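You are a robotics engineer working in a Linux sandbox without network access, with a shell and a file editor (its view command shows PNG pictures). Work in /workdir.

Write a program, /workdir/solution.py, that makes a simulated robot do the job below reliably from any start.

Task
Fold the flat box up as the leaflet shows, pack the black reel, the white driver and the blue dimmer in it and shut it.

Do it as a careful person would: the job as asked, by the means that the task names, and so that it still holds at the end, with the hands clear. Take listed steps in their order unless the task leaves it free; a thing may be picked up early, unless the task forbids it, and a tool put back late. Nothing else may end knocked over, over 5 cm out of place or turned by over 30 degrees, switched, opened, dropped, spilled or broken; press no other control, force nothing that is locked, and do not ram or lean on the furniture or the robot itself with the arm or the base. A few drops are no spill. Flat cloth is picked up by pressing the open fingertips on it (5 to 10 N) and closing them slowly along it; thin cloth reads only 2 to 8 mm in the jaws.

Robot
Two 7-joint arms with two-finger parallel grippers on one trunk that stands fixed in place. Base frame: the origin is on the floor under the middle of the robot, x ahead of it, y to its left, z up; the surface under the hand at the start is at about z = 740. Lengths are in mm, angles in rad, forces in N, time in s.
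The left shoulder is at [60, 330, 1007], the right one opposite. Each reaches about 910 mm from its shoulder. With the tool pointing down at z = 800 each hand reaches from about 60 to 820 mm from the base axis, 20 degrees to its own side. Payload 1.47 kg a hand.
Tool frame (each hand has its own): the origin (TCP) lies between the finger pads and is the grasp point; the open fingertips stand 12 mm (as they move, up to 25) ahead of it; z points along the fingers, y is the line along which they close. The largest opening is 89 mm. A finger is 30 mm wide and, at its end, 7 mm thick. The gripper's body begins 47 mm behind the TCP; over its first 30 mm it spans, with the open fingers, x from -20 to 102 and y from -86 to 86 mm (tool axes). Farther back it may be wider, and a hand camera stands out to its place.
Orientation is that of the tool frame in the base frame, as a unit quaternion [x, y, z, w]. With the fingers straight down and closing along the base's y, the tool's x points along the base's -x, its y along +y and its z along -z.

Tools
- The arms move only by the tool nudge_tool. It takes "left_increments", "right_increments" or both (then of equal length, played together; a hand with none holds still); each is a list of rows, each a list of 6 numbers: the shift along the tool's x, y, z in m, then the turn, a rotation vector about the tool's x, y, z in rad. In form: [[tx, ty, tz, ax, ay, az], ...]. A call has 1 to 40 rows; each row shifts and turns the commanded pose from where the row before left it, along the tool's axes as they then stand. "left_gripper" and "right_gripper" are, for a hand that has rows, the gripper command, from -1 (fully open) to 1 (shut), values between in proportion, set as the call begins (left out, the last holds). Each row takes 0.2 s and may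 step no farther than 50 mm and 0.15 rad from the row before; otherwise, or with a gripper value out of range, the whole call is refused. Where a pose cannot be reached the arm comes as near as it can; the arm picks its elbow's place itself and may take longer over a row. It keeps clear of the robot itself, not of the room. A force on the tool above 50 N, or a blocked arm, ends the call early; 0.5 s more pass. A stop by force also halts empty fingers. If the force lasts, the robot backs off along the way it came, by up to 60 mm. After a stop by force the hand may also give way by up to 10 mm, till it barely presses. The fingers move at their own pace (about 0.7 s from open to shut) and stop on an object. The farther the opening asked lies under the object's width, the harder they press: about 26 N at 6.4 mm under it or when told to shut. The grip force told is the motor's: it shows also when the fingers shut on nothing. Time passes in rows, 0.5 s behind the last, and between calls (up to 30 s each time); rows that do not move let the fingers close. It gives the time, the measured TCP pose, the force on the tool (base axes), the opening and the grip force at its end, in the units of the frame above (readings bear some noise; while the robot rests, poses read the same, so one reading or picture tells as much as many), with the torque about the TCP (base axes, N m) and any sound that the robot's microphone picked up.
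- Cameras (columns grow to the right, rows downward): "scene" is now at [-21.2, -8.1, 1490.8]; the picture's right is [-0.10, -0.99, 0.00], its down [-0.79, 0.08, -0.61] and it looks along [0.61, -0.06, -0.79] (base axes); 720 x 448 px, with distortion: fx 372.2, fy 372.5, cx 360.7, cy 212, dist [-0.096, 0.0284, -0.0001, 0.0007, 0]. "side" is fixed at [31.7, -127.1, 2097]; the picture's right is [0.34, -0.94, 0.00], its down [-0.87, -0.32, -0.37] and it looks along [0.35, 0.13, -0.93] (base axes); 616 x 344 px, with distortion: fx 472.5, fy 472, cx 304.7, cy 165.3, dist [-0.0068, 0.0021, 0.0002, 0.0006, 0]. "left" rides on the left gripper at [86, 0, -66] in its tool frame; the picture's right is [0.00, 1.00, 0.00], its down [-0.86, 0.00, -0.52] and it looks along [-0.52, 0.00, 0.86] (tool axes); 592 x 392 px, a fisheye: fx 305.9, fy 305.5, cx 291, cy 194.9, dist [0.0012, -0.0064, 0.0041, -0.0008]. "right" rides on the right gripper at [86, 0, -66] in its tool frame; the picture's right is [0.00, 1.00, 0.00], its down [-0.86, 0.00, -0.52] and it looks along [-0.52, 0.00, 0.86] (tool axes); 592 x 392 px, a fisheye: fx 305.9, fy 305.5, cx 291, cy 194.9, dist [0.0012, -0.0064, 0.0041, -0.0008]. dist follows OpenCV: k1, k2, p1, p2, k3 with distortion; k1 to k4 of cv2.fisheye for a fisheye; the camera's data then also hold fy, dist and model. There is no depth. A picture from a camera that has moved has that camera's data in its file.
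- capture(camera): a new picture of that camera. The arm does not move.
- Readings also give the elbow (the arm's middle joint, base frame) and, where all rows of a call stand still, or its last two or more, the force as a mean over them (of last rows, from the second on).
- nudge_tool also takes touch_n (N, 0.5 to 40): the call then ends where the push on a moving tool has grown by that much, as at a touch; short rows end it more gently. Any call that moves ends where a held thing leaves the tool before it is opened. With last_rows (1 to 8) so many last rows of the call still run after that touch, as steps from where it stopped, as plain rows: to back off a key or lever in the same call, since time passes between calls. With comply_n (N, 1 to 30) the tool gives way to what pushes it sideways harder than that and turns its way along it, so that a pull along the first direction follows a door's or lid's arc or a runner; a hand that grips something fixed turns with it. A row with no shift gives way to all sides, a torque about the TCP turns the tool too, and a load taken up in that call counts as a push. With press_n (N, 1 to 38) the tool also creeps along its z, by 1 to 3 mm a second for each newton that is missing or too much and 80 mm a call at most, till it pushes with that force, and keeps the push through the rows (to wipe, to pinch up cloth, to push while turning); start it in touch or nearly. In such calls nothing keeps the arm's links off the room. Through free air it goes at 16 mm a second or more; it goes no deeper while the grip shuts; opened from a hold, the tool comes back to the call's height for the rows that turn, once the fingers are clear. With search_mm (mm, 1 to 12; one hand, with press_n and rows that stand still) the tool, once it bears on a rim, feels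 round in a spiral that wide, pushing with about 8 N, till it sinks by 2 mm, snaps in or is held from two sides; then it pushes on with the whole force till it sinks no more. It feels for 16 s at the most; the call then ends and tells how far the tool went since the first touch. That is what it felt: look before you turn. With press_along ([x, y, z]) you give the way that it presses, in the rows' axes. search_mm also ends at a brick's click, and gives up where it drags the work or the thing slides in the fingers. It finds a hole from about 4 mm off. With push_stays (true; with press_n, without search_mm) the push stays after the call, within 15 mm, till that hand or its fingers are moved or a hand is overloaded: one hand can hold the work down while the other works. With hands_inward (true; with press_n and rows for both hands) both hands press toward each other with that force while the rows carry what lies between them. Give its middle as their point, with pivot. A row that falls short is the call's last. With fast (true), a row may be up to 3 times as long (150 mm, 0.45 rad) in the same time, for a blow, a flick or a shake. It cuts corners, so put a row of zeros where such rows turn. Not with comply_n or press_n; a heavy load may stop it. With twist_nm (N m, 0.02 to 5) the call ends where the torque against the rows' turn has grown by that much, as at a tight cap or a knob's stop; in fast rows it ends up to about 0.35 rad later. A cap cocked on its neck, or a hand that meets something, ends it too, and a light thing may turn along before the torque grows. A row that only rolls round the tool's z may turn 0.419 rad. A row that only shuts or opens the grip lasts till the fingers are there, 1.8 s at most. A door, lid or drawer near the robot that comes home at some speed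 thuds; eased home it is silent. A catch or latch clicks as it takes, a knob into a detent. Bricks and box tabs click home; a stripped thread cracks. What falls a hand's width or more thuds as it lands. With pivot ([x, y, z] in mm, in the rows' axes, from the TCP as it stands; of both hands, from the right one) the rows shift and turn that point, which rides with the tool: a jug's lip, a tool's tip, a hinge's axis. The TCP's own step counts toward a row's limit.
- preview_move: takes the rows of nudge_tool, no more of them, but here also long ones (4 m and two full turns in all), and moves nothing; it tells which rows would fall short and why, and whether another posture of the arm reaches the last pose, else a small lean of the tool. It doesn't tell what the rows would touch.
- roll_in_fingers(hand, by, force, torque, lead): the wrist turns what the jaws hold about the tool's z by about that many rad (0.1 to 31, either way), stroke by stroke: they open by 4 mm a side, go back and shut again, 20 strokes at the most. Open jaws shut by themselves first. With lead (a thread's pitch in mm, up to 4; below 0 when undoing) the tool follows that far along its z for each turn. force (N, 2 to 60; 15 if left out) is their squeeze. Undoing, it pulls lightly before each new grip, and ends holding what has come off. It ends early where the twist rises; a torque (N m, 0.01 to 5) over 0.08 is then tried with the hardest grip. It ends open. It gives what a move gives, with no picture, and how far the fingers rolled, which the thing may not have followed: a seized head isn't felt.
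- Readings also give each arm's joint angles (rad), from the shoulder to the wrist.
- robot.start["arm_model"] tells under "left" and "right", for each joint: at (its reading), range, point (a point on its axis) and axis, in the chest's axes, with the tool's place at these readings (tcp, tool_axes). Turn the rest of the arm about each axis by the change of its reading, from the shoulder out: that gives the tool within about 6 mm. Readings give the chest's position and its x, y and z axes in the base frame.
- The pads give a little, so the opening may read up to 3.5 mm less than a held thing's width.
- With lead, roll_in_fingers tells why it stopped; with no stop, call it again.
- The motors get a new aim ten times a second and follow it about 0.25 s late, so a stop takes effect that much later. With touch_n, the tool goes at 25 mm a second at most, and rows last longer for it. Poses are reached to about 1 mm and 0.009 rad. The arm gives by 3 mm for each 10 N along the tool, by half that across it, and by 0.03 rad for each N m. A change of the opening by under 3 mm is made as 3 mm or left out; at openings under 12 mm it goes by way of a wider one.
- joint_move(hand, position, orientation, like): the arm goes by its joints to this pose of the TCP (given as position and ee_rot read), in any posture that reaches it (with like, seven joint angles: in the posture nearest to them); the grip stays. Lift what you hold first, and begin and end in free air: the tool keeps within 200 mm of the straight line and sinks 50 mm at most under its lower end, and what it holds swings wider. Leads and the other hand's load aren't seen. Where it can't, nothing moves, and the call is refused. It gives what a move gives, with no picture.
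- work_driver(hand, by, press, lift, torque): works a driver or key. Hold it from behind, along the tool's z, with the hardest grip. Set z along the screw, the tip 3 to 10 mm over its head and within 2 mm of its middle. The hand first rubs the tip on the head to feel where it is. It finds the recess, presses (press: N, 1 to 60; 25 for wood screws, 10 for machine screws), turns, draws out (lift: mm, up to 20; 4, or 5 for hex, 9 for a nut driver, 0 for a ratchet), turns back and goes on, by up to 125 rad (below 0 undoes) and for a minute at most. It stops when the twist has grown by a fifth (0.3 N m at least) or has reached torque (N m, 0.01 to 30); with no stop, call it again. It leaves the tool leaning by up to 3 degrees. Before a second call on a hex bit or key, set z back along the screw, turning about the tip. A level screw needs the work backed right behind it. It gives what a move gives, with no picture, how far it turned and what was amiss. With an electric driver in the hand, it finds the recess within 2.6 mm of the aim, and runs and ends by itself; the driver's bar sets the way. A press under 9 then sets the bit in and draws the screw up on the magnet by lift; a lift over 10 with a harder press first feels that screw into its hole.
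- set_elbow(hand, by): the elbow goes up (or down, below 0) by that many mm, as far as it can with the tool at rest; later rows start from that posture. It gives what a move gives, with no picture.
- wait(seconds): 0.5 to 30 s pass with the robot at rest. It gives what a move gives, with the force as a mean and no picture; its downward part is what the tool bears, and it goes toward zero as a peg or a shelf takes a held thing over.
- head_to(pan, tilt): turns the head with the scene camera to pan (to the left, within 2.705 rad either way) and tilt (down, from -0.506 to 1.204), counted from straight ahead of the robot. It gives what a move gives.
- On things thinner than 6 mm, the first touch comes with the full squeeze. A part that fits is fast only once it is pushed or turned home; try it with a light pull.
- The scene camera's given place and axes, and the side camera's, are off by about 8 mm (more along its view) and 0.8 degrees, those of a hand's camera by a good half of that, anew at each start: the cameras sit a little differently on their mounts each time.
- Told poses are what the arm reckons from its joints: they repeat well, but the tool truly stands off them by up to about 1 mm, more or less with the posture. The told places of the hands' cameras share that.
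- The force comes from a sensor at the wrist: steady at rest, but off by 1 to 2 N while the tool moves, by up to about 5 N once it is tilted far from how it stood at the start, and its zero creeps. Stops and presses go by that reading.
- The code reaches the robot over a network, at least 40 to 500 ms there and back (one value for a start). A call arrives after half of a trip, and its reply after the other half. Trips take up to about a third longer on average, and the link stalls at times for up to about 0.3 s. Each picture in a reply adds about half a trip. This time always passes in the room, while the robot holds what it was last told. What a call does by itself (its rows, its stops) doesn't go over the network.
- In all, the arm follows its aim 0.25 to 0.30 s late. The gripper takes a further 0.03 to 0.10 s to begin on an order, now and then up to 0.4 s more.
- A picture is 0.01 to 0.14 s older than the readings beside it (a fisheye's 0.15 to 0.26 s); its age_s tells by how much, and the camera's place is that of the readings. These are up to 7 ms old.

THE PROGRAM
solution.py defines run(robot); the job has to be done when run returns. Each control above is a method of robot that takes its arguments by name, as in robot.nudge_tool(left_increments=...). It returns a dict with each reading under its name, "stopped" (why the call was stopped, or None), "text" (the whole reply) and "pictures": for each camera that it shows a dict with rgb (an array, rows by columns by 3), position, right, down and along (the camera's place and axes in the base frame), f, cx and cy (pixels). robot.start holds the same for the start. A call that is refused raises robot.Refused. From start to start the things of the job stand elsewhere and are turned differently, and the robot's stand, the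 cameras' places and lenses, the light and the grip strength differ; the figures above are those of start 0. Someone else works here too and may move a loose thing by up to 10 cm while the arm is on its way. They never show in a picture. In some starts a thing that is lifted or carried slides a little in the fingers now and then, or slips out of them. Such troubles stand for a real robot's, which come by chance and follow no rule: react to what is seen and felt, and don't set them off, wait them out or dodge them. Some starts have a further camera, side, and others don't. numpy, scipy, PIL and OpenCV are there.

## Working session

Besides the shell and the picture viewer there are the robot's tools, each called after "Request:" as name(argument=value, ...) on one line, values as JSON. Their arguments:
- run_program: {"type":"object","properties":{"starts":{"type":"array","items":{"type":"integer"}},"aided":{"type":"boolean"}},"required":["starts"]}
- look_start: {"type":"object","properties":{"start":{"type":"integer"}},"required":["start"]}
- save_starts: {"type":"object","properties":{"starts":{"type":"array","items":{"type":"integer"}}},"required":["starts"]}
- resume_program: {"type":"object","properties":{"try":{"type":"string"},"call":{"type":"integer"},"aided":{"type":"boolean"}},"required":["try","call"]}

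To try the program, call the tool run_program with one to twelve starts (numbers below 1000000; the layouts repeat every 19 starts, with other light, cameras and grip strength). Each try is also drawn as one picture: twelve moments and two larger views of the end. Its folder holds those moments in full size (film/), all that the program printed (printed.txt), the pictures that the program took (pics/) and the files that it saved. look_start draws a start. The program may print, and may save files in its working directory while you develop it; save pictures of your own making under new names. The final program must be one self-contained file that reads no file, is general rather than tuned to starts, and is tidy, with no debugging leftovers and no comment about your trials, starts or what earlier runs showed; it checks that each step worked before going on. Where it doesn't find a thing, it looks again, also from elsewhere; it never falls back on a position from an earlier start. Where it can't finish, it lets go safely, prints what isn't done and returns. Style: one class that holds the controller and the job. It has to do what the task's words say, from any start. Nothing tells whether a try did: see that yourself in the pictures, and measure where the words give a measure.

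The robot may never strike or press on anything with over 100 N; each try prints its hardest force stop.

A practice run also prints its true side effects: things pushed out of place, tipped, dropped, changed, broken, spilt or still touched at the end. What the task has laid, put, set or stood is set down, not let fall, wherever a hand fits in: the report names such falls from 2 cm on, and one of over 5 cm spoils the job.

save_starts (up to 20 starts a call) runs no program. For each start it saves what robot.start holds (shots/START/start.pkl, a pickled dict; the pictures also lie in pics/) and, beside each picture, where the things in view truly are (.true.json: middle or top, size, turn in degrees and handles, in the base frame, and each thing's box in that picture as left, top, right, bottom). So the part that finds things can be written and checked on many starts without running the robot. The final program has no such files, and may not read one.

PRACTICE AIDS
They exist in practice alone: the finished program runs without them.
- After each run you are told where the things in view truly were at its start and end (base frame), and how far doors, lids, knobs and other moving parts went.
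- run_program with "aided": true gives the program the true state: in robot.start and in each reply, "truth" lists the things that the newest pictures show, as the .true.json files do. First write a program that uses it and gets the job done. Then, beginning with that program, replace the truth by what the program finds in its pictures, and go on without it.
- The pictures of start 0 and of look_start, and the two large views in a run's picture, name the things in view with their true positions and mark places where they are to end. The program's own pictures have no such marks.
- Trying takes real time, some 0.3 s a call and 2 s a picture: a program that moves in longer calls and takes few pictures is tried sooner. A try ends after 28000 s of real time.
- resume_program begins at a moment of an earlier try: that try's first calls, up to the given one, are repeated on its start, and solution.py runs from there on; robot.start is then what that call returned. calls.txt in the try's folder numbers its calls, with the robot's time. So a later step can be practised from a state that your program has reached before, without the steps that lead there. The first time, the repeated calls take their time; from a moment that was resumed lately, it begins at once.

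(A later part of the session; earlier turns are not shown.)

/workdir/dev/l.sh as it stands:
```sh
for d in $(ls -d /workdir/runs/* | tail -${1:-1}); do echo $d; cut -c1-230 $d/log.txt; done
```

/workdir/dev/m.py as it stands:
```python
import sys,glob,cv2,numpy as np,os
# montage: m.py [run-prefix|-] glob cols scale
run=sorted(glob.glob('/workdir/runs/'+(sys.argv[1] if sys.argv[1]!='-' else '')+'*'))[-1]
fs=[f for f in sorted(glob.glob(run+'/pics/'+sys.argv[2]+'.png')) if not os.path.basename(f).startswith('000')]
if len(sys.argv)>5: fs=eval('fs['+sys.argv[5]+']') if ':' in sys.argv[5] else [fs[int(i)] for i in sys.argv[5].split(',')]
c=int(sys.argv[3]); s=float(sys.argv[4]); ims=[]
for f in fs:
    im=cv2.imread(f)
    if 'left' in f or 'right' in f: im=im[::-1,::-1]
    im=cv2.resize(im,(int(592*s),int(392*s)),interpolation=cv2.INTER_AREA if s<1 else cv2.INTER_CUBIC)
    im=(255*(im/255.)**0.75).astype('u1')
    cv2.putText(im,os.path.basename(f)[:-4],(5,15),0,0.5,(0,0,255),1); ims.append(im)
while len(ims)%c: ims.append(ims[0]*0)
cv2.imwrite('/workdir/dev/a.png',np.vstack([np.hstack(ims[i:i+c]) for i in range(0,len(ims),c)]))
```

Request:
run_program(starts=[22,29], aided=true)

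```text
start 22: the program ran to its end; ended at 74 s after 36 calls; force stops 0; side effects: none; picture: runs/029_start22/film.png
truly, at the start (base frame, mm): flat box middle [585.0, -3.0, 741.0], turned 2.0 degrees; black reel middle [512.0, -359.0, 748.0], turned -20.0 degrees; flat box inside top [585.0, -1.0, 743.0], turned 2.0 degrees; white driver middle [634.0, -277.0, 749.0], turned 106.0 degrees; blue dimmer middle [721.0, -249.0, 749.0], turned 7.0 degrees; flat box inner wall middle [591.0, -169.0, 741.0], turned to 0.0 degrees (shut 90.0, open 0.0); flat box left front ear middle [483.0, -120.0, 741.0], turned to -0.0 degrees (shut 90.0, open 0.0); flat box wall top middle [590.0, -142.0, 741.0], turned to -0.0 degrees (shut 90.0, open 0.0); flat box left back ear middle [474.0, 103.0, 741.0], turned to 0.0 degrees (shut 90.0, open 0.0); flat box front wall middle [589.0, -114.0, 741.0], turned to -0.0 degrees (shut 90.0, open 0.0); flat box left side middle [479.0, -7.0, 741.0], turned to 0.0 degrees (shut 90.0, open 0.0); flat box left lid wing middle [480.0, 213.0, 741.0], turned to 0.0 degrees (shut 90.0, open 0.0); flat box back wall middle [580.0, 108.0, 741.0], turned to -0.0 degrees (shut 90.0, open 0.0); flat box right front ear middle [695.0, -111.0, 741.0], turned to -0.0 degrees (shut 90.0, open 0.0); flat box lid middle [576.0, 214.0, 741.0], turned to 0.0 degrees (shut 90.0, open 0.0)
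truly, at the end (base frame, mm): flat box middle [590.0, 0.0, 742.0], turned 2.0 degrees; black reel middle [512.0, -359.0, 748.0], turned -20.0 degrees; flat box inside top [590.0, 2.0, 743.0], turned 2.0 degrees; white driver middle [634.0, -277.0, 749.0], turned 106.0 degrees; blue dimmer middle [721.0, -249.0, 749.0], turned 7.0 degrees; white tray middle [560.0, 578.0, 753.0], turned -90.0 degrees; flat box lid flap middle [577.0, 318.0, 742.0], turned to 0.3 degrees (shut 90.0, open 0.0); flat box left lid wing middle [485.0, 216.0, 742.0], turned to 0.0 degrees (shut 90.0, open 0.0)
truly, parts that move: flat box inner wall turns from 90 (shut) to 0 (open) degrees: 0 at the start, 0 to 0 on the way, 0 at the end; flat box left front ear turns from 90 (shut) to 0 (open) degrees: -0 at the start, -0 to -0 on the way, 0 at the end; flat box wall top turns from 90 (shut) to 0 (open) degrees: -0 at the start, -0 to -0 on the way, 0 at the end; flat box left back ear turns from 90 (shut) to 0 (open) degrees: 0 at the start, 0 to 0 on the way, 0 at the end; flat box front wall turns from 90 (shut) to 0 (open) degrees: -0 at the start, -0 to -0 on the way, 0 at the end; flat box left side turns from 90 (shut) to 0 (open) degrees: 0 at the start, 0 to 0 on the way, 0 at the end; flat box left lid wing turns from 90 (shut) to 0 (open) degrees: 0 at the start, 0 to 0 on the way, 0 at the end; flat box back wall turns from 90 (shut) to 0 (open) degrees: -0 at the start, -0 to -0 on the way, 0 at the end

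start 29: the program ran to its end; ended at 83 s after 36 calls; force stops 0; side effects: none; picture: runs/029_start29/film.png
truly, at the start (base frame, mm): flat box middle [501.0, 130.0, 741.0], turned 23.0 degrees; black reel middle [622.0, -127.0, 748.0], turned -30.0 degrees; flat box inside top [500.0, 132.0, 743.0], turned 23.0 degrees; white driver middle [416.0, -180.0, 749.0], turned 120.0 degrees; blue dimmer middle [333.0, -93.0, 749.0], turned -121.0 degrees; box leaflet middle [774.0, 200.0, 873.0], turned -90.0 degrees; flat box right side middle [598.0, 172.0, 741.0], turned to 0.0 degrees (shut 90.0, open 0.0); flat box right back ear middle [555.0, 274.0, 741.0], turned to 0.0 degrees (shut 90.0, open 0.0); flat box back wall middle [457.0, 232.0, 741.0], turned to -0.0 degrees (shut 90.0, open 0.0); flat box right front ear middle [643.0, 68.0, 741.0], turned to -0.0 degrees (shut 90.0, open 0.0); flat box right lid wing middle [502.0, 371.0, 741.0], turned to 0.0 degrees (shut 90.0, open 0.0); flat box front wall middle [545.0, 28.0, 741.0], turned to -0.0 degrees (shut 90.0, open 0.0); flat box lid middle [415.0, 330.0, 741.0], turned to 0.0 degrees (shut 90.0, open 0.0); flat box wall top middle [556.0, 2.0, 741.0], turned to -0.0 degrees (shut 90.0, open 0.0); flat box left side middle [403.0, 88.0, 741.0], turned to 0.0 degrees (shut 90.0, open 0.0); flat box left back ear middle [360.0, 190.0, 741.0], turned to 0.0 degrees (shut 90.0, open 0.0)
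truly, at the end (base frame, mm): flat box middle [506.0, 133.0, 742.0], turned 23.0 degrees; black reel middle [622.0, -127.0, 748.0], turned -30.0 degrees; flat box inside top [505.0, 135.0, 743.0], turned 23.0 degrees; white driver middle [416.0, -180.0, 749.0], turned 120.0 degrees; blue dimmer middle [333.0, -93.0, 749.0], turned -121.0 degrees; flat box lid flap middle [383.0, 427.0, 742.0], turned to 0.0 degrees (shut 90.0, open 0.0); flat box left lid wing middle [332.0, 300.0, 742.0], turned to 0.1 degrees (shut 90.0, open 0.0); flat box lid middle [422.0, 334.0, 741.0], turned to -0.0 degrees (shut 90.0, open 0.0); flat box right lid wing middle [509.0, 374.0, 742.0], turned to 0.1 degrees (shut 90.0, open 0.0); white tray middle [460.0, 678.0, 753.0], turned -90.0 degrees; flat box back wall middle [463.0, 236.0, 742.0], turned to 0.0 degrees (shut 90.0, open 0.0); flat box left back ear middle [365.0, 195.0, 742.0], turned to 0.1 degrees (shut 90.0, open 0.0); flat box right back ear middle [561.0, 276.0, 742.0], turned to 0.0 degrees (shut 90.0, open 0.0)
truly, parts that move: flat box right side turns from 90 (shut) to 0 (open) degrees: 0 at the start, 0 to 0 on the way, 0 at the end; flat box right back ear turns from 90 (shut) to 0 (open) degrees: 0 at the start, 0 to 0 on the way, 0 at the end; flat box back wall turns from 90 (shut) to 0 (open) degrees: -0 at the start, -0 to -0 on the way, 0 at the end; flat box right front ear turns from 90 (shut) to 0 (open) degrees: -0 at the start, -0 to -0 on the way, -0 at the end; flat box right lid wing turns from 90 (shut) to 0 (open) degrees: 0 at the start, 0 to 0.1 on the way, 0.1 at the end; flat box front wall turns from 90 (shut) to 0 (open) degrees: -0 at the start, -0 to -0 on the way, 0 at the end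; flat box lid turns from 90 (shut) to 0 (open) degrees: 0 at the start, 0 to 0 on the way, -0 at the end; flat box wall top turns from 90 (shut) to 0 (open) degrees: -0 at the start, -0 to -0 on the way, 0 at the end
```

```bash
cd /workdir && sh dev/l.sh 2 | sed 's/ e\[[^]]*\]//g'; rm dev/a.png; python3 dev/m.py - '*t' 4 0.7
```

```text
/workdir/runs/029_start22
0 0s start: L[-198.9   93.3  339.6] F[0. 0. 0.] w88.8 R[-121.  -328.2  253.1] F[0. 0. 0.] w88.8 | box[585, -3, 741] y2 t0
30 60s press: L[  1.4 197.8  26.2] F[-1.5 -0.   6.8] w0.0 R[  0.7 -18.5  26.5] F[-4.7 -1.   9.6] w0.0 | 
31 63s drag: L[  2.2 195.5  26. ] F[-0.8 -2.7  6.8] w0.0 R[  5.  -19.9  26.7] F[ 1.5 -1.8  7.4] w0.0 | box[567, 38, 741] y-4 t0
[555.  47. 740.] -8.0
32 64s press: L[  2.3 195.5  25.6] F[-4.2 -2.6 13.4] w0.0 R[  5.  -20.   26.4] F[ 0.1 -2.8 12.6] w0.0 | 
33 66s drag: L[  5.5 203.3  25.8] F[ 1.3  6.2 11.9] w0.0 R[  1.2 -13.5  26.4] F[-4.2  4.  13.2] w0.0 | box[590, 2, 741] y2 t0
[585.  -3. 740.] 2.000000000000001
36 73s end: L[-268.9  502.   280.5] F[ 0.2  0.2 -0.3] w0.0 R[-302.2 -475.6  279.9] F[-0.4  0.2 -0.1] w0.0 | box[590, 0, 742] y2 t0
/workdir/runs/029_start29
0 0s start: L[110.1  49.8 250. ] F[0. 0. 0.] w88.8 R[-213.9 -278.4  329.5] F[0. 0. 0.] w88.8 | box[501, 130, 741] y23 t0
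30 68s press: L[  0.3 197.9  26. ] F[-4.4  1.1 12.1] w0.0 R[  1.  -18.1  26.1] F[-3.6 -1.4  7.5] w0.0 | 
31 71s drag: L[  1.5 196.5  26.2] F[-1.3 -4.3 10.7] w0.0 R[  4.2 -20.7  26.2] F[ 1.  -3.2  6.7] w0.0 | box[482, 173, 741] y16 t0
[471. 180. 740.] 13.0
32 73s press: L[  1.6 196.6  25.9] F[-4.  -4.6 18.1] w0.0 R[  4.2 -20.7  25.8] F[-1.9 -5.1 12.1] w0.0 | 
33 75s drag: L[  7.2 201.2  26. ] F[ 4.   6.3 15.9] w0.0 R[  2.5 -13.6  25.8] F[-1.3  3.7 11. ] w0.0 | box[506, 135, 741] y22 t0
[501. 130. 740.] 23.0
36 82s end: L[-44.2 409.2 278.8] F[ 0.  -0.2  0.1] w0.0 R[-428.7 -490.6  279.2] F[-0.  -0.1  0.2] w0.0 | box[506, 133, 742] y23 t0
```

View /workdir/dev/a.png

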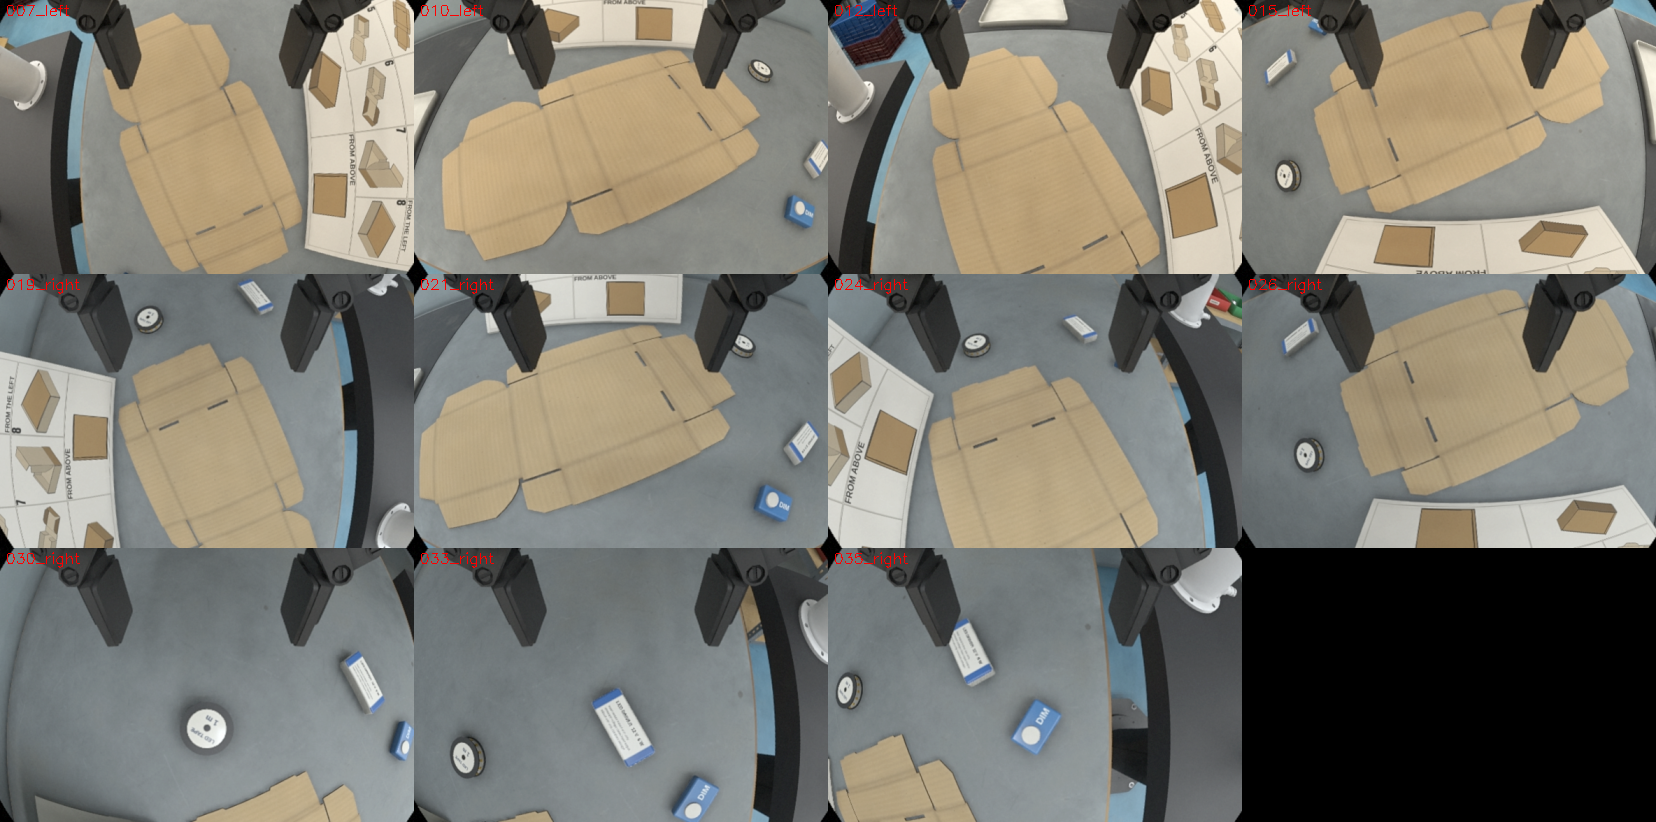

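```bash
cd /workdir; ls; ls dev
```

```text
__pycache__
dev
pics
runs
shots
solution.py
start0
a.png
cam.py
e1.py
e10.py
e11.py
e12.py
e2.py
e3.py
e4.py
e5.py
e6.py
e7.py
e8.py
e9.py
l.sh
leaf0.png
leaf1.png
leaf2.png
lib.py
m.py
mk.sh
ops.py
ops_ok.py
scenes0.png
scenes1.png
scenes2.png
tr.py
walk0.py
```

```bash
cd /workdir; cat dev/lib.py; cat dev/ops_ok.py
```

```text
import numpy as np, cv2, pickle, json
from scipy.spatial.transform import Rotation as Ro, Slerp
np.set_printoptions(precision=1,suppress=True,linewidth=200)
A=np.array
DOWN=Ro.from_quat([0,1,0,0])
def rx(d): return Ro.from_euler('x',d,degrees=True)
def ry(d): return Ro.from_euler('y',d,degrees=True)
def rz(d): return Ro.from_euler('z',d,degrees=True)
def sind(d): return np.sin(np.radians(d))
def cosd(d): return np.cos(np.radians(d))
def ahead(w): return np.sqrt(55**2-(w/2-9)**2)-30.0
def gcmd(w): return float(np.clip(1-2*w/88.9,-1,1))
SH={'left side':'LS','right side':'RS','left front ear':'LFE','right front ear':'RFE','left back ear':'LBE','right back ear':'RBE','front wall':'FW','wall top':'WT','inner wall':'IW','back wall':'BW','lid':'LID','lid flap':'LF','left lid wing':'LW','right lid wing':'RW'}
LOG=open('log.txt','w')
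def log(*a):
    print(*a,file=LOG); LOG.flush()
class Dev:
    def __init__(s,robot):
        s.r=robot; s.st=robot.start; s.n=0; s.T={}; s.last={}; s.cmd={}
        s.note(s.st)
        for h in ('left','right'): s.cmd[h]=s.pose(h)
        s.B=None
    def note(s,st):
        tr=st.get('truth')
        if tr is not None:
            if isinstance(tr,dict): tr=tr['things']
            s.now={t['name']:t for t in tr}; s.T.update(s.now)
    def frame(s):
        t=s.T['flat box']; c=A(t['centre']);c[2]=740
        s.B=(c,rz(t['yaw']))
    def angles(s):
        o=[]
        if 'flat box' in s.now: t=s.now['flat box']; o.append('box%s y%d t%s'%([int(v) for v in t['centre']],t['yaw'],t['tilt']))
        if o and s.last.get('box')==o[0]: o=[]
        elif o: s.last['box']=o[0]
        for n,t in sorted(s.now.items()):
            if 'now' in t and abs(t['now']-s.last.get(n,0))>=0.7: o.append('%s=%.4g'%(SH.get(n[9:],n[9:]),t['now'])); s.last[n]=t['now']
        return ' '.join(o)
    def pose(s,h): return A(s.st[h+'_position']),Ro.from_quat(s.st[h+'_ee_rot'])
    def F(s,h): return A(s.st[h+'_contact_force'])
    def call(s,name,**kw):
        st=getattr(s.r,name)(**kw); s.n+=1
        if 'left_position' in st: s.st=st
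        s.note(st)
        extra=[l for l in st['text'].split('\n') if not l.startswith(('left_','right_','clock','chest','head','left joints','right joints'))]
        if (extra and name!='capture') or st.get('stopped'): log('  !',s.n,name,[e[:36] if 'as much as was asked' in e else e[:170] for e in extra])
        if 'out of reach' in st['text']:
            s.bad=getattr(s,'bad',0)+1
            if s.bad>2: raise RuntimeError('reach')
        return st
    def cap(s,*cams):
        for c in cams: p=s.call('capture',camera=c)['pictures'][c]
        return p
    def W(s,p,R,off=(0,0,0)):
        """box-frame place of the tool point off -> base-frame TCP pose"""
        Rw=s.B[1]*R
        return s.B[0]+s.B[1].apply(p)-Rw.apply(off),Rw
    def inbox(s,h,off=(0,0,0)):
        p,R=s.pose(h); return s.B[1].inv().apply(p+R.apply(off)-s.B[0])
    def go(s,left=None,right=None,step=40,turn=0.13,lw=None,rw=None,hold=0,meas=False,**kw):
        paths={h:([p] if isinstance(p,tuple) else p) for h,p in (('left',left),('right',right)) if p is not None}
        cur={h:(s.pose(h) if (meas or np.linalg.norm(s.F(h))<1.2) else s.cmd[h]) for h in paths}
        rows={h:[] for h in paths}; ends=[]
        for k in range(max(len(p) for p in paths.values())):
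            tg={h:(p[min(k,len(p)-1)] if p else cur[h]) for h,p in paths.items()}
            n=int(max(max(np.linalg.norm(tg[h][0]-cur[h][0])/step,(cur[h][1].inv()*tg[h][1]).magnitude()/turn) for h in paths))+1
            for h in paths:
                d=(tg[h][0]-cur[h][0])/n; rv=(cur[h][1].inv()*tg[h][1]).as_rotvec()/n; Rc=cur[h][1]
                for i in range(n):
                    rows[h].append([float(v) for v in np.r_[Rc.inv().apply(d)/1000,rv]]); Rc=Rc*Ro.from_rotvec(rv)
                cur[h]=tg[h]
            ends.append(len(rows[h]))
        for h in paths: rows[h]+=[[0.]*6]*hold
        N=len(rows[h])
        for i in range(0,N,40):
            a={h+'_increments':rows[h][i:i+40] for h in paths}
            if lw is not None: a['left_gripper']=gcmd(lw)
            if rw is not None: a['right_gripper']=gcmd(rw)
            st=s.call('nudge_tool',**a,**kw)
            if st['stopped']: break
        for h in paths: s.cmd[h]=s.pose(h) if (st['stopped'] or 'out of reach' in st['text'] or 'press_n' in kw or 'comply_n' in kw) else cur[h]
        if st['stopped'] and 'held thing left' in st['text']:
            import re
            k=i+int(re.search(r'stopped in row (\d+)',st['text']).group(1))
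            j=int(np.searchsorted(ends,k))
            a={h:(p[min(j,len(p)-1):] if p else []) for h,p in paths.items()}
            for h in ('left','right'):
                if h not in a: s.go(**{h:s.cmd[h]},meas=True,hold=1)
            return s.go(**a,step=step,turn=turn,lw=lw,rw=rw,hold=hold,**kw)
        return st
    def rel(s,h,d):
        p,R=s.cmd[h]; return p+s.B[1].apply(d),R
    def show(s,tag,h=None,off=(0,0,0)):
        o=''
        for k in ([h] if h else ['left','right']):
            o+=' %s%s e%s F%s w%.1f'%(k[0].upper(),s.inbox(k,off),s.B[1].inv().apply(s.pose(k)[0]-s.cmd[k][0]),s.B[1].inv().apply(s.F(k)),s.st[k+'_grip_width'])
        log('%d %.0fs %s:%s | %s'%(s.n,s.st['clock'],tag,o,s.angles()))
TIP=[0,0,24.3]
def Fb(d,h): return d.B[1].inv().apply(d.F(h))
def hold(d,h,xy,R,N=30,z=3):
    low=-min(R.apply([[a,b,24.3] for a in (-15,15) for b in (-4.5,4.5)])[:,2]-R.apply(TIP)[2])
    k={h[0]+'w':0}
    d.go(**{h:[d.W([*xy,110],R,TIP),d.W([*xy,z+low+4],R,TIP)]},hold=1,**k)
    d.go(**{h:d.rel(h,[0,0,-8])},step=3,hold=2)
    for i in range(5):
        F=Fb(d,h)
        if abs(F[2]-N)<3 and np.hypot(*F[:2])<2.5: break
        d.go(**{h:d.rel(h,[0.6*F[0],0.6*F[1],-0.4*np.clip(N-F[2],-10,12)])},step=3,hold=2)
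    d.show('hold',h,TIP); d.frame()
def release(d,h):
    p,R=d.pose(h)
    d.go(**{h:[(p+[0,0,1],d.cmd[h][1])]},step=4)
    d.go(**{h:(p+[0,0,110],d.cmd[h][1])})
class Flap:
    """local frame: hinge along y through the origin, flap toward -x"""
    def __init__(s,d,h,org,psi,R0): s.d=d;s.h=h;s.o=A([*org,0.]);s.Z=rz(psi);s.R0=s.Z.inv()*R0
    def off(s,e): return s.R0.inv().apply(e)
    def at(s,p,e,T=Ro.identity()): return s.d.W(s.o+s.Z.apply(p),s.Z*T*s.R0,s.off(e))
    def pos(s,e): return s.Z.inv().apply(s.d.inbox(s.h,s.off(e))-s.o)
    def F(s): return -s.Z.inv().apply(Fb(s.d,s.h))
    def go(s,P,w=None,**k):
        if w is not None: k[s.h[0]+'w']=w
        return s.d.go(**{s.h:P},**k)
    def rep(s,tag,e): log(s.d.n,' ',tag,s.pos(e),s.F(),s.d.angles())
def walk(f,L,N=8,up=6.5,w=50,out=7):
    t=-ahead(w); b=w/2+2; EA=[15,b,t]; EB=[15,-b,t]
    T=rz(-4)*rx(-1)
    f.go([f.at([-L-out,b,100],EA,T),f.at([-L-out,b,4],EA,T)],w=w,hold=1)
    f.go(f.at([-L-out+1,b,-1.5],EA,T),step=3,hold=2)
    z0=f.pos(EA)[2] if f.F()[2]<-1.5 else 0.
    x=-L+2
    for i in range(6):
        f.go(f.at([x,b,z0+0.5],EA,T),step=3,hold=2)
        if f.F()[0]>N-1: break
        x+=min(0.8*(N-f.F()[0]),4)
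    f.rep('push',EA); dx=f.pos(EA)[0]+L
    roll=np.degrees((up-1.2)/(2*b))
    f.go(f.at([x+0.5,b,z0+up+1],EA,rz(-4)*rx(roll)),step=2,hold=1); f.rep('lift',EB)
    f.go([f.at([x+0.5,b,z0+up+1],EA,rx(roll)),f.at([x+0.5,-b,z0+2.2],EB,rz(6)*rx(roll)),f.at([x+1,-b,z0+6.2],EB,rz(6))],step=2,hold=2); f.rep('level',EB)
    return dx
def arc(f,L,dx,top=90,w=50,push=6):
    EC=[15,0,5-ahead(w)]; P=[]
    a0=np.degrees(13/L)
    for a in np.linspace(a0,top,9):
        r=L-push*max(0,1-a/110)
        P.append(f.at([dx-r*cosd(a),0,2+r*sind(a)-10*(a/90)**2],EC,ry(-min(a-a0+5,15))))
    f.go(P,step=4,hold=2); f.rep('arc',EC)
def over(f,dx,top,wait,w=50,r=35,start=90):
    E=[15,0,-ahead(w)]
    Q=[A([dx-r*cosd(a)-1.5*sind(a),0,1.5+r*sind(a)-1.5*cosd(a)]) for a in np.linspace(start,top,5)]
    P=[f.at(q,E,ry(-6)) for q in Q]
    f.go(P,step=8,hold=2); q=Q[-1].copy()
    for i in range(6):
        e=Q[-1]-f.pos(E)
        if e[2]>-0.7 or f.F()[2]<-25: break
        q+=1.3*e; f.go(f.at(q,E,ry(-6)),step=4,hold=2)
    f.rep('over',E)
    if wait: f.d.call('wait',seconds=wait)
    f.go(P[::-1]+[f.at([-25,0,40],E),f.at([-25,0,100],E)],step=15,hold=2); f.rep('off',E)
def side(d,sx):
    R=DOWN if sx>0 else rz(180)*DOWN
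    hold(d,'left',(-30*sx,20),rx(-30)*DOWN)
    f=Flap(d,'right',(81.5*sx,-35),0 if sx<0 else 180,R)
    dx=walk(f,48.5); arc(f,48.5,dx); over(f,dx,156,20)
def ear(d,h,sx,sy,top=163,wait=3):
    P=[]
    for a in np.linspace(-40,top,13):
        u=A([-sind(a),cosd(a)]); n=A([cosd(a),sind(a)])
        c=40*u+n*(1.5+15*abs(n[0])+6*abs(n[1]))
        R=Ro.from_rotvec(np.radians(12)*A([-n[1]*sy,n[0]*sx,0]))*DOWN
        P.append(([sx*(81.5+c[0]),sy*(83.2+c[1]),11],R))
    d.go(**{h:[d.W([*P[0][0][:2],100],P[0][1],TIP),d.W(*P[0],TIP)],h[0]+'w':0})
    d.go(**{h:[d.W(*p,TIP) for p in P]},step=10,hold=2+wait*5); d.show('ear',h,TIP)
    d.go(**{h:[d.W(*p,TIP) for p in P[-2:5:-1]]+[d.W([*P[6][0][:2],100],P[6][1],TIP)]},step=20,hold=2); d.show('off',h,TIP)
def front_lift(d):
    f=Flap(d,'right',(0,-86.5),90,rz(-90)*DOWN)
    w=70
    dx=walk(f,104.8,w=w,N=7)
    EC=[15,0,5-ahead(w)]; P=[]
    for a in np.linspace(7,90,10):
        r=104.8-6*min(1,a/10)-6*a/90
        P.append(f.at([dx-r*cosd(a),0,2+r*sind(a)-10*(a/90)**2],EC,ry(-min(a-2,15))))
    f.go(P,step=6,hold=2); f.rep('arc',EC)
    return f,dx
def wing(d,sx,top,wait):
    R=DOWN if sx>0 else rz(180)*DOWN
    hold(d,'right',(-30*sx,192),rx(28)*DOWN)
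    f=Flap(d,'left',(77*sx,243),0 if sx<0 else 180,R)
    dx=walk(f,42,w=46); arc(f,42,dx,w=46); over(f,dx,top,wait,r=29,w=46)
def flap(d,top,wait):
    hold(d,'right',(0,190),rx(33)*DOWN)
    f=Flap(d,'left',(0,299),-90,rz(270)*DOWN)
    dx=walk(f,39); arc(f,39,dx); over(f,dx,top,wait,r=27)
def pinch_front(d):
    d.go(right=[d.W([0,-83,110],DOWN,TIP),d.W([0,-83,12],DOWN,TIP)],rw=30,hold=1)
    d.go(right=[],rw=0,hold=4); d.show('pinch','right',TIP); d.frame()
def unpinch(d):
    d.go(right=[],rw=30,hold=3)
    d.go(right=[d.W([0,-83,110],DOWN,TIP)])
def lidpt(b,l,r):
    """point on the lid's outer face, r from the lid hinge"""
    a=b+l
    return A([0,86.5+49.3*cosd(b)+r*cosd(a)+1.5*sind(a),1.5+49.3*sind(b)+r*sind(a)-1.5*cosd(a)])
def raise_lid(d):
    w=70; L=214
    f=Flap(d,'left',(0,86.5),-90,rz(270)*DOWN)
    dx=walk(f,L,w=w,N=8,out=42)
    EC=[15,0,5-ahead(w)]; E=[15,0,-ahead(w)]; P=[]
    for a in np.linspace(3.5,90,14):
        r=L-6*min(1,a/5)-6*a/90
        P.append(f.at([dx*cosd(a)-r*cosd(a),0,2+r*sind(a)-10*(a/90)**2],EC,ry(-min(a+1,15))))
    f.go(P[:3],step=5,hold=2); f.rep('arc',EC)
    f.go(P[3:],step=10,hold=2); f.rep('arc',EC)
    p=lidpt(90,25,135)
    f.go(f.at([86.5-p[1],0,p[2]],E,ry(-15)),step=8,hold=2); f.rep('25',E)
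    d.cap('scene')
    d.call('wait',seconds=15)
    f.go([P[-1],f.at([-160,0,200],E)],step=15,hold=2); f.rep('off',E)
def servo(d,n=3,tol=1.0,fmax=20,**T):
    c=dict(T); d.go(**T,step=4,hold=2)
    for i in range(n):
        e={h:T[h][0]-d.pose(h)[0] for h in T}
        if max(np.linalg.norm(v) for v in e.values())<tol or max(np.linalg.norm(d.F(h)) for h in T)>fmax: break
        c={h:(c[h][0]+e[h],c[h][1]) for h in T}; d.go(**c,step=4,hold=2)
def shut(d):
    R=rx(-25)*DOWN; E=[0,-4,24.3]; RH=rx(60)*DOWN
    hold(d,'right',(0,-81),RH,15,z=52.5)
    d.go(left=[d.W([0,300,230],R,E),d.W(lidpt(30,0,135),R,E)],lw=0)
    d.go(left=[d.W(lidpt(b,l,135),R,E) for b,l in ((40,10),(60,15),(75,20),(90,25))],step=10,hold=2); d.show('l25')
    d.go(left=[d.W(lidpt(90,l,135),R,E) for l in (35,45,55)],step=10,hold=2); d.show('l55')
    w=80; EF=[0,-w/2-1,ahead(w)]; ER=[0,w/2,ahead(w)]
    d.go(left=d.W(lidpt(90,55,100),R,EF),lw=w,step=5,hold=2); d.show('open')
    def vee(l,zr=38):
        rr=np.linspace(20,100,161); q=A([lidpt(90,l,r) for r in rr])-[0,88,zr]
        q=q[np.argmin(abs(np.linalg.norm(q,axis=1)-w-1))]
        return d.W([0,88,zr],rx(-np.degrees(np.arctan2(q[2],-q[1])))*DOWN,ER)
    p,Rv=vee(58)
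    d.go(left=[(p+d.B[1].apply([0,10,0]),Rv),vee(64)],step=6,hold=2); d.show('vee','left',ER)
    d.cap('scene')
    RT=rx(50)*DOWN; ET=[0,4.5,24.3]
    d.go(right=[d.W([0,-86,62],RH,TIP),d.W([0,-125,62],RH,TIP),d.W([0,-120,92],RT,ET)],step=10); d.show('free')
    d.go(left=vee(71),step=4,hold=2); d.show('71','left',ER); d.cap('right')
    d.go(right=d.W([0,-88,83],RT,ET),step=5,hold=2); d.show('t1','right',ET)
    servo(d,left=vee(71),right=d.W([0,-73,77],RT,ET)); d.show('t2'); d.cap('right')
    def both(l,z):
        o={h:d.cmd[h][0]-d.pose(h)[0] for h in ('left','right')}
        a=vee(l); b=d.W([0,-73.5,z],RT,ET)
        d.go(left=(a[0]+o['left'],a[1]),right=(b[0]+o['right'],b[1]),step=3,hold=2); d.show('t%d'%l)
    both(76,67); both(81,63); d.cap('right')
    d.go(left=vee(82),right=d.W([0,-100,66],RT,ET),step=4,hold=2); d.show('t5')
    d.go(left=vee(91),step=3,turn=0.03,hold=2); d.show('t6')
    d.go(left=d.rel('left',[0,15,15]),step=4,hold=2); d.show('up')
    d.go(left=d.rel('left',[0,100,150]),hold=2); d.show('up')
    d.call('wait',seconds=30); d.show('w'); d.cap('right')
    d.call('wait',seconds=30); d.show('w')
```

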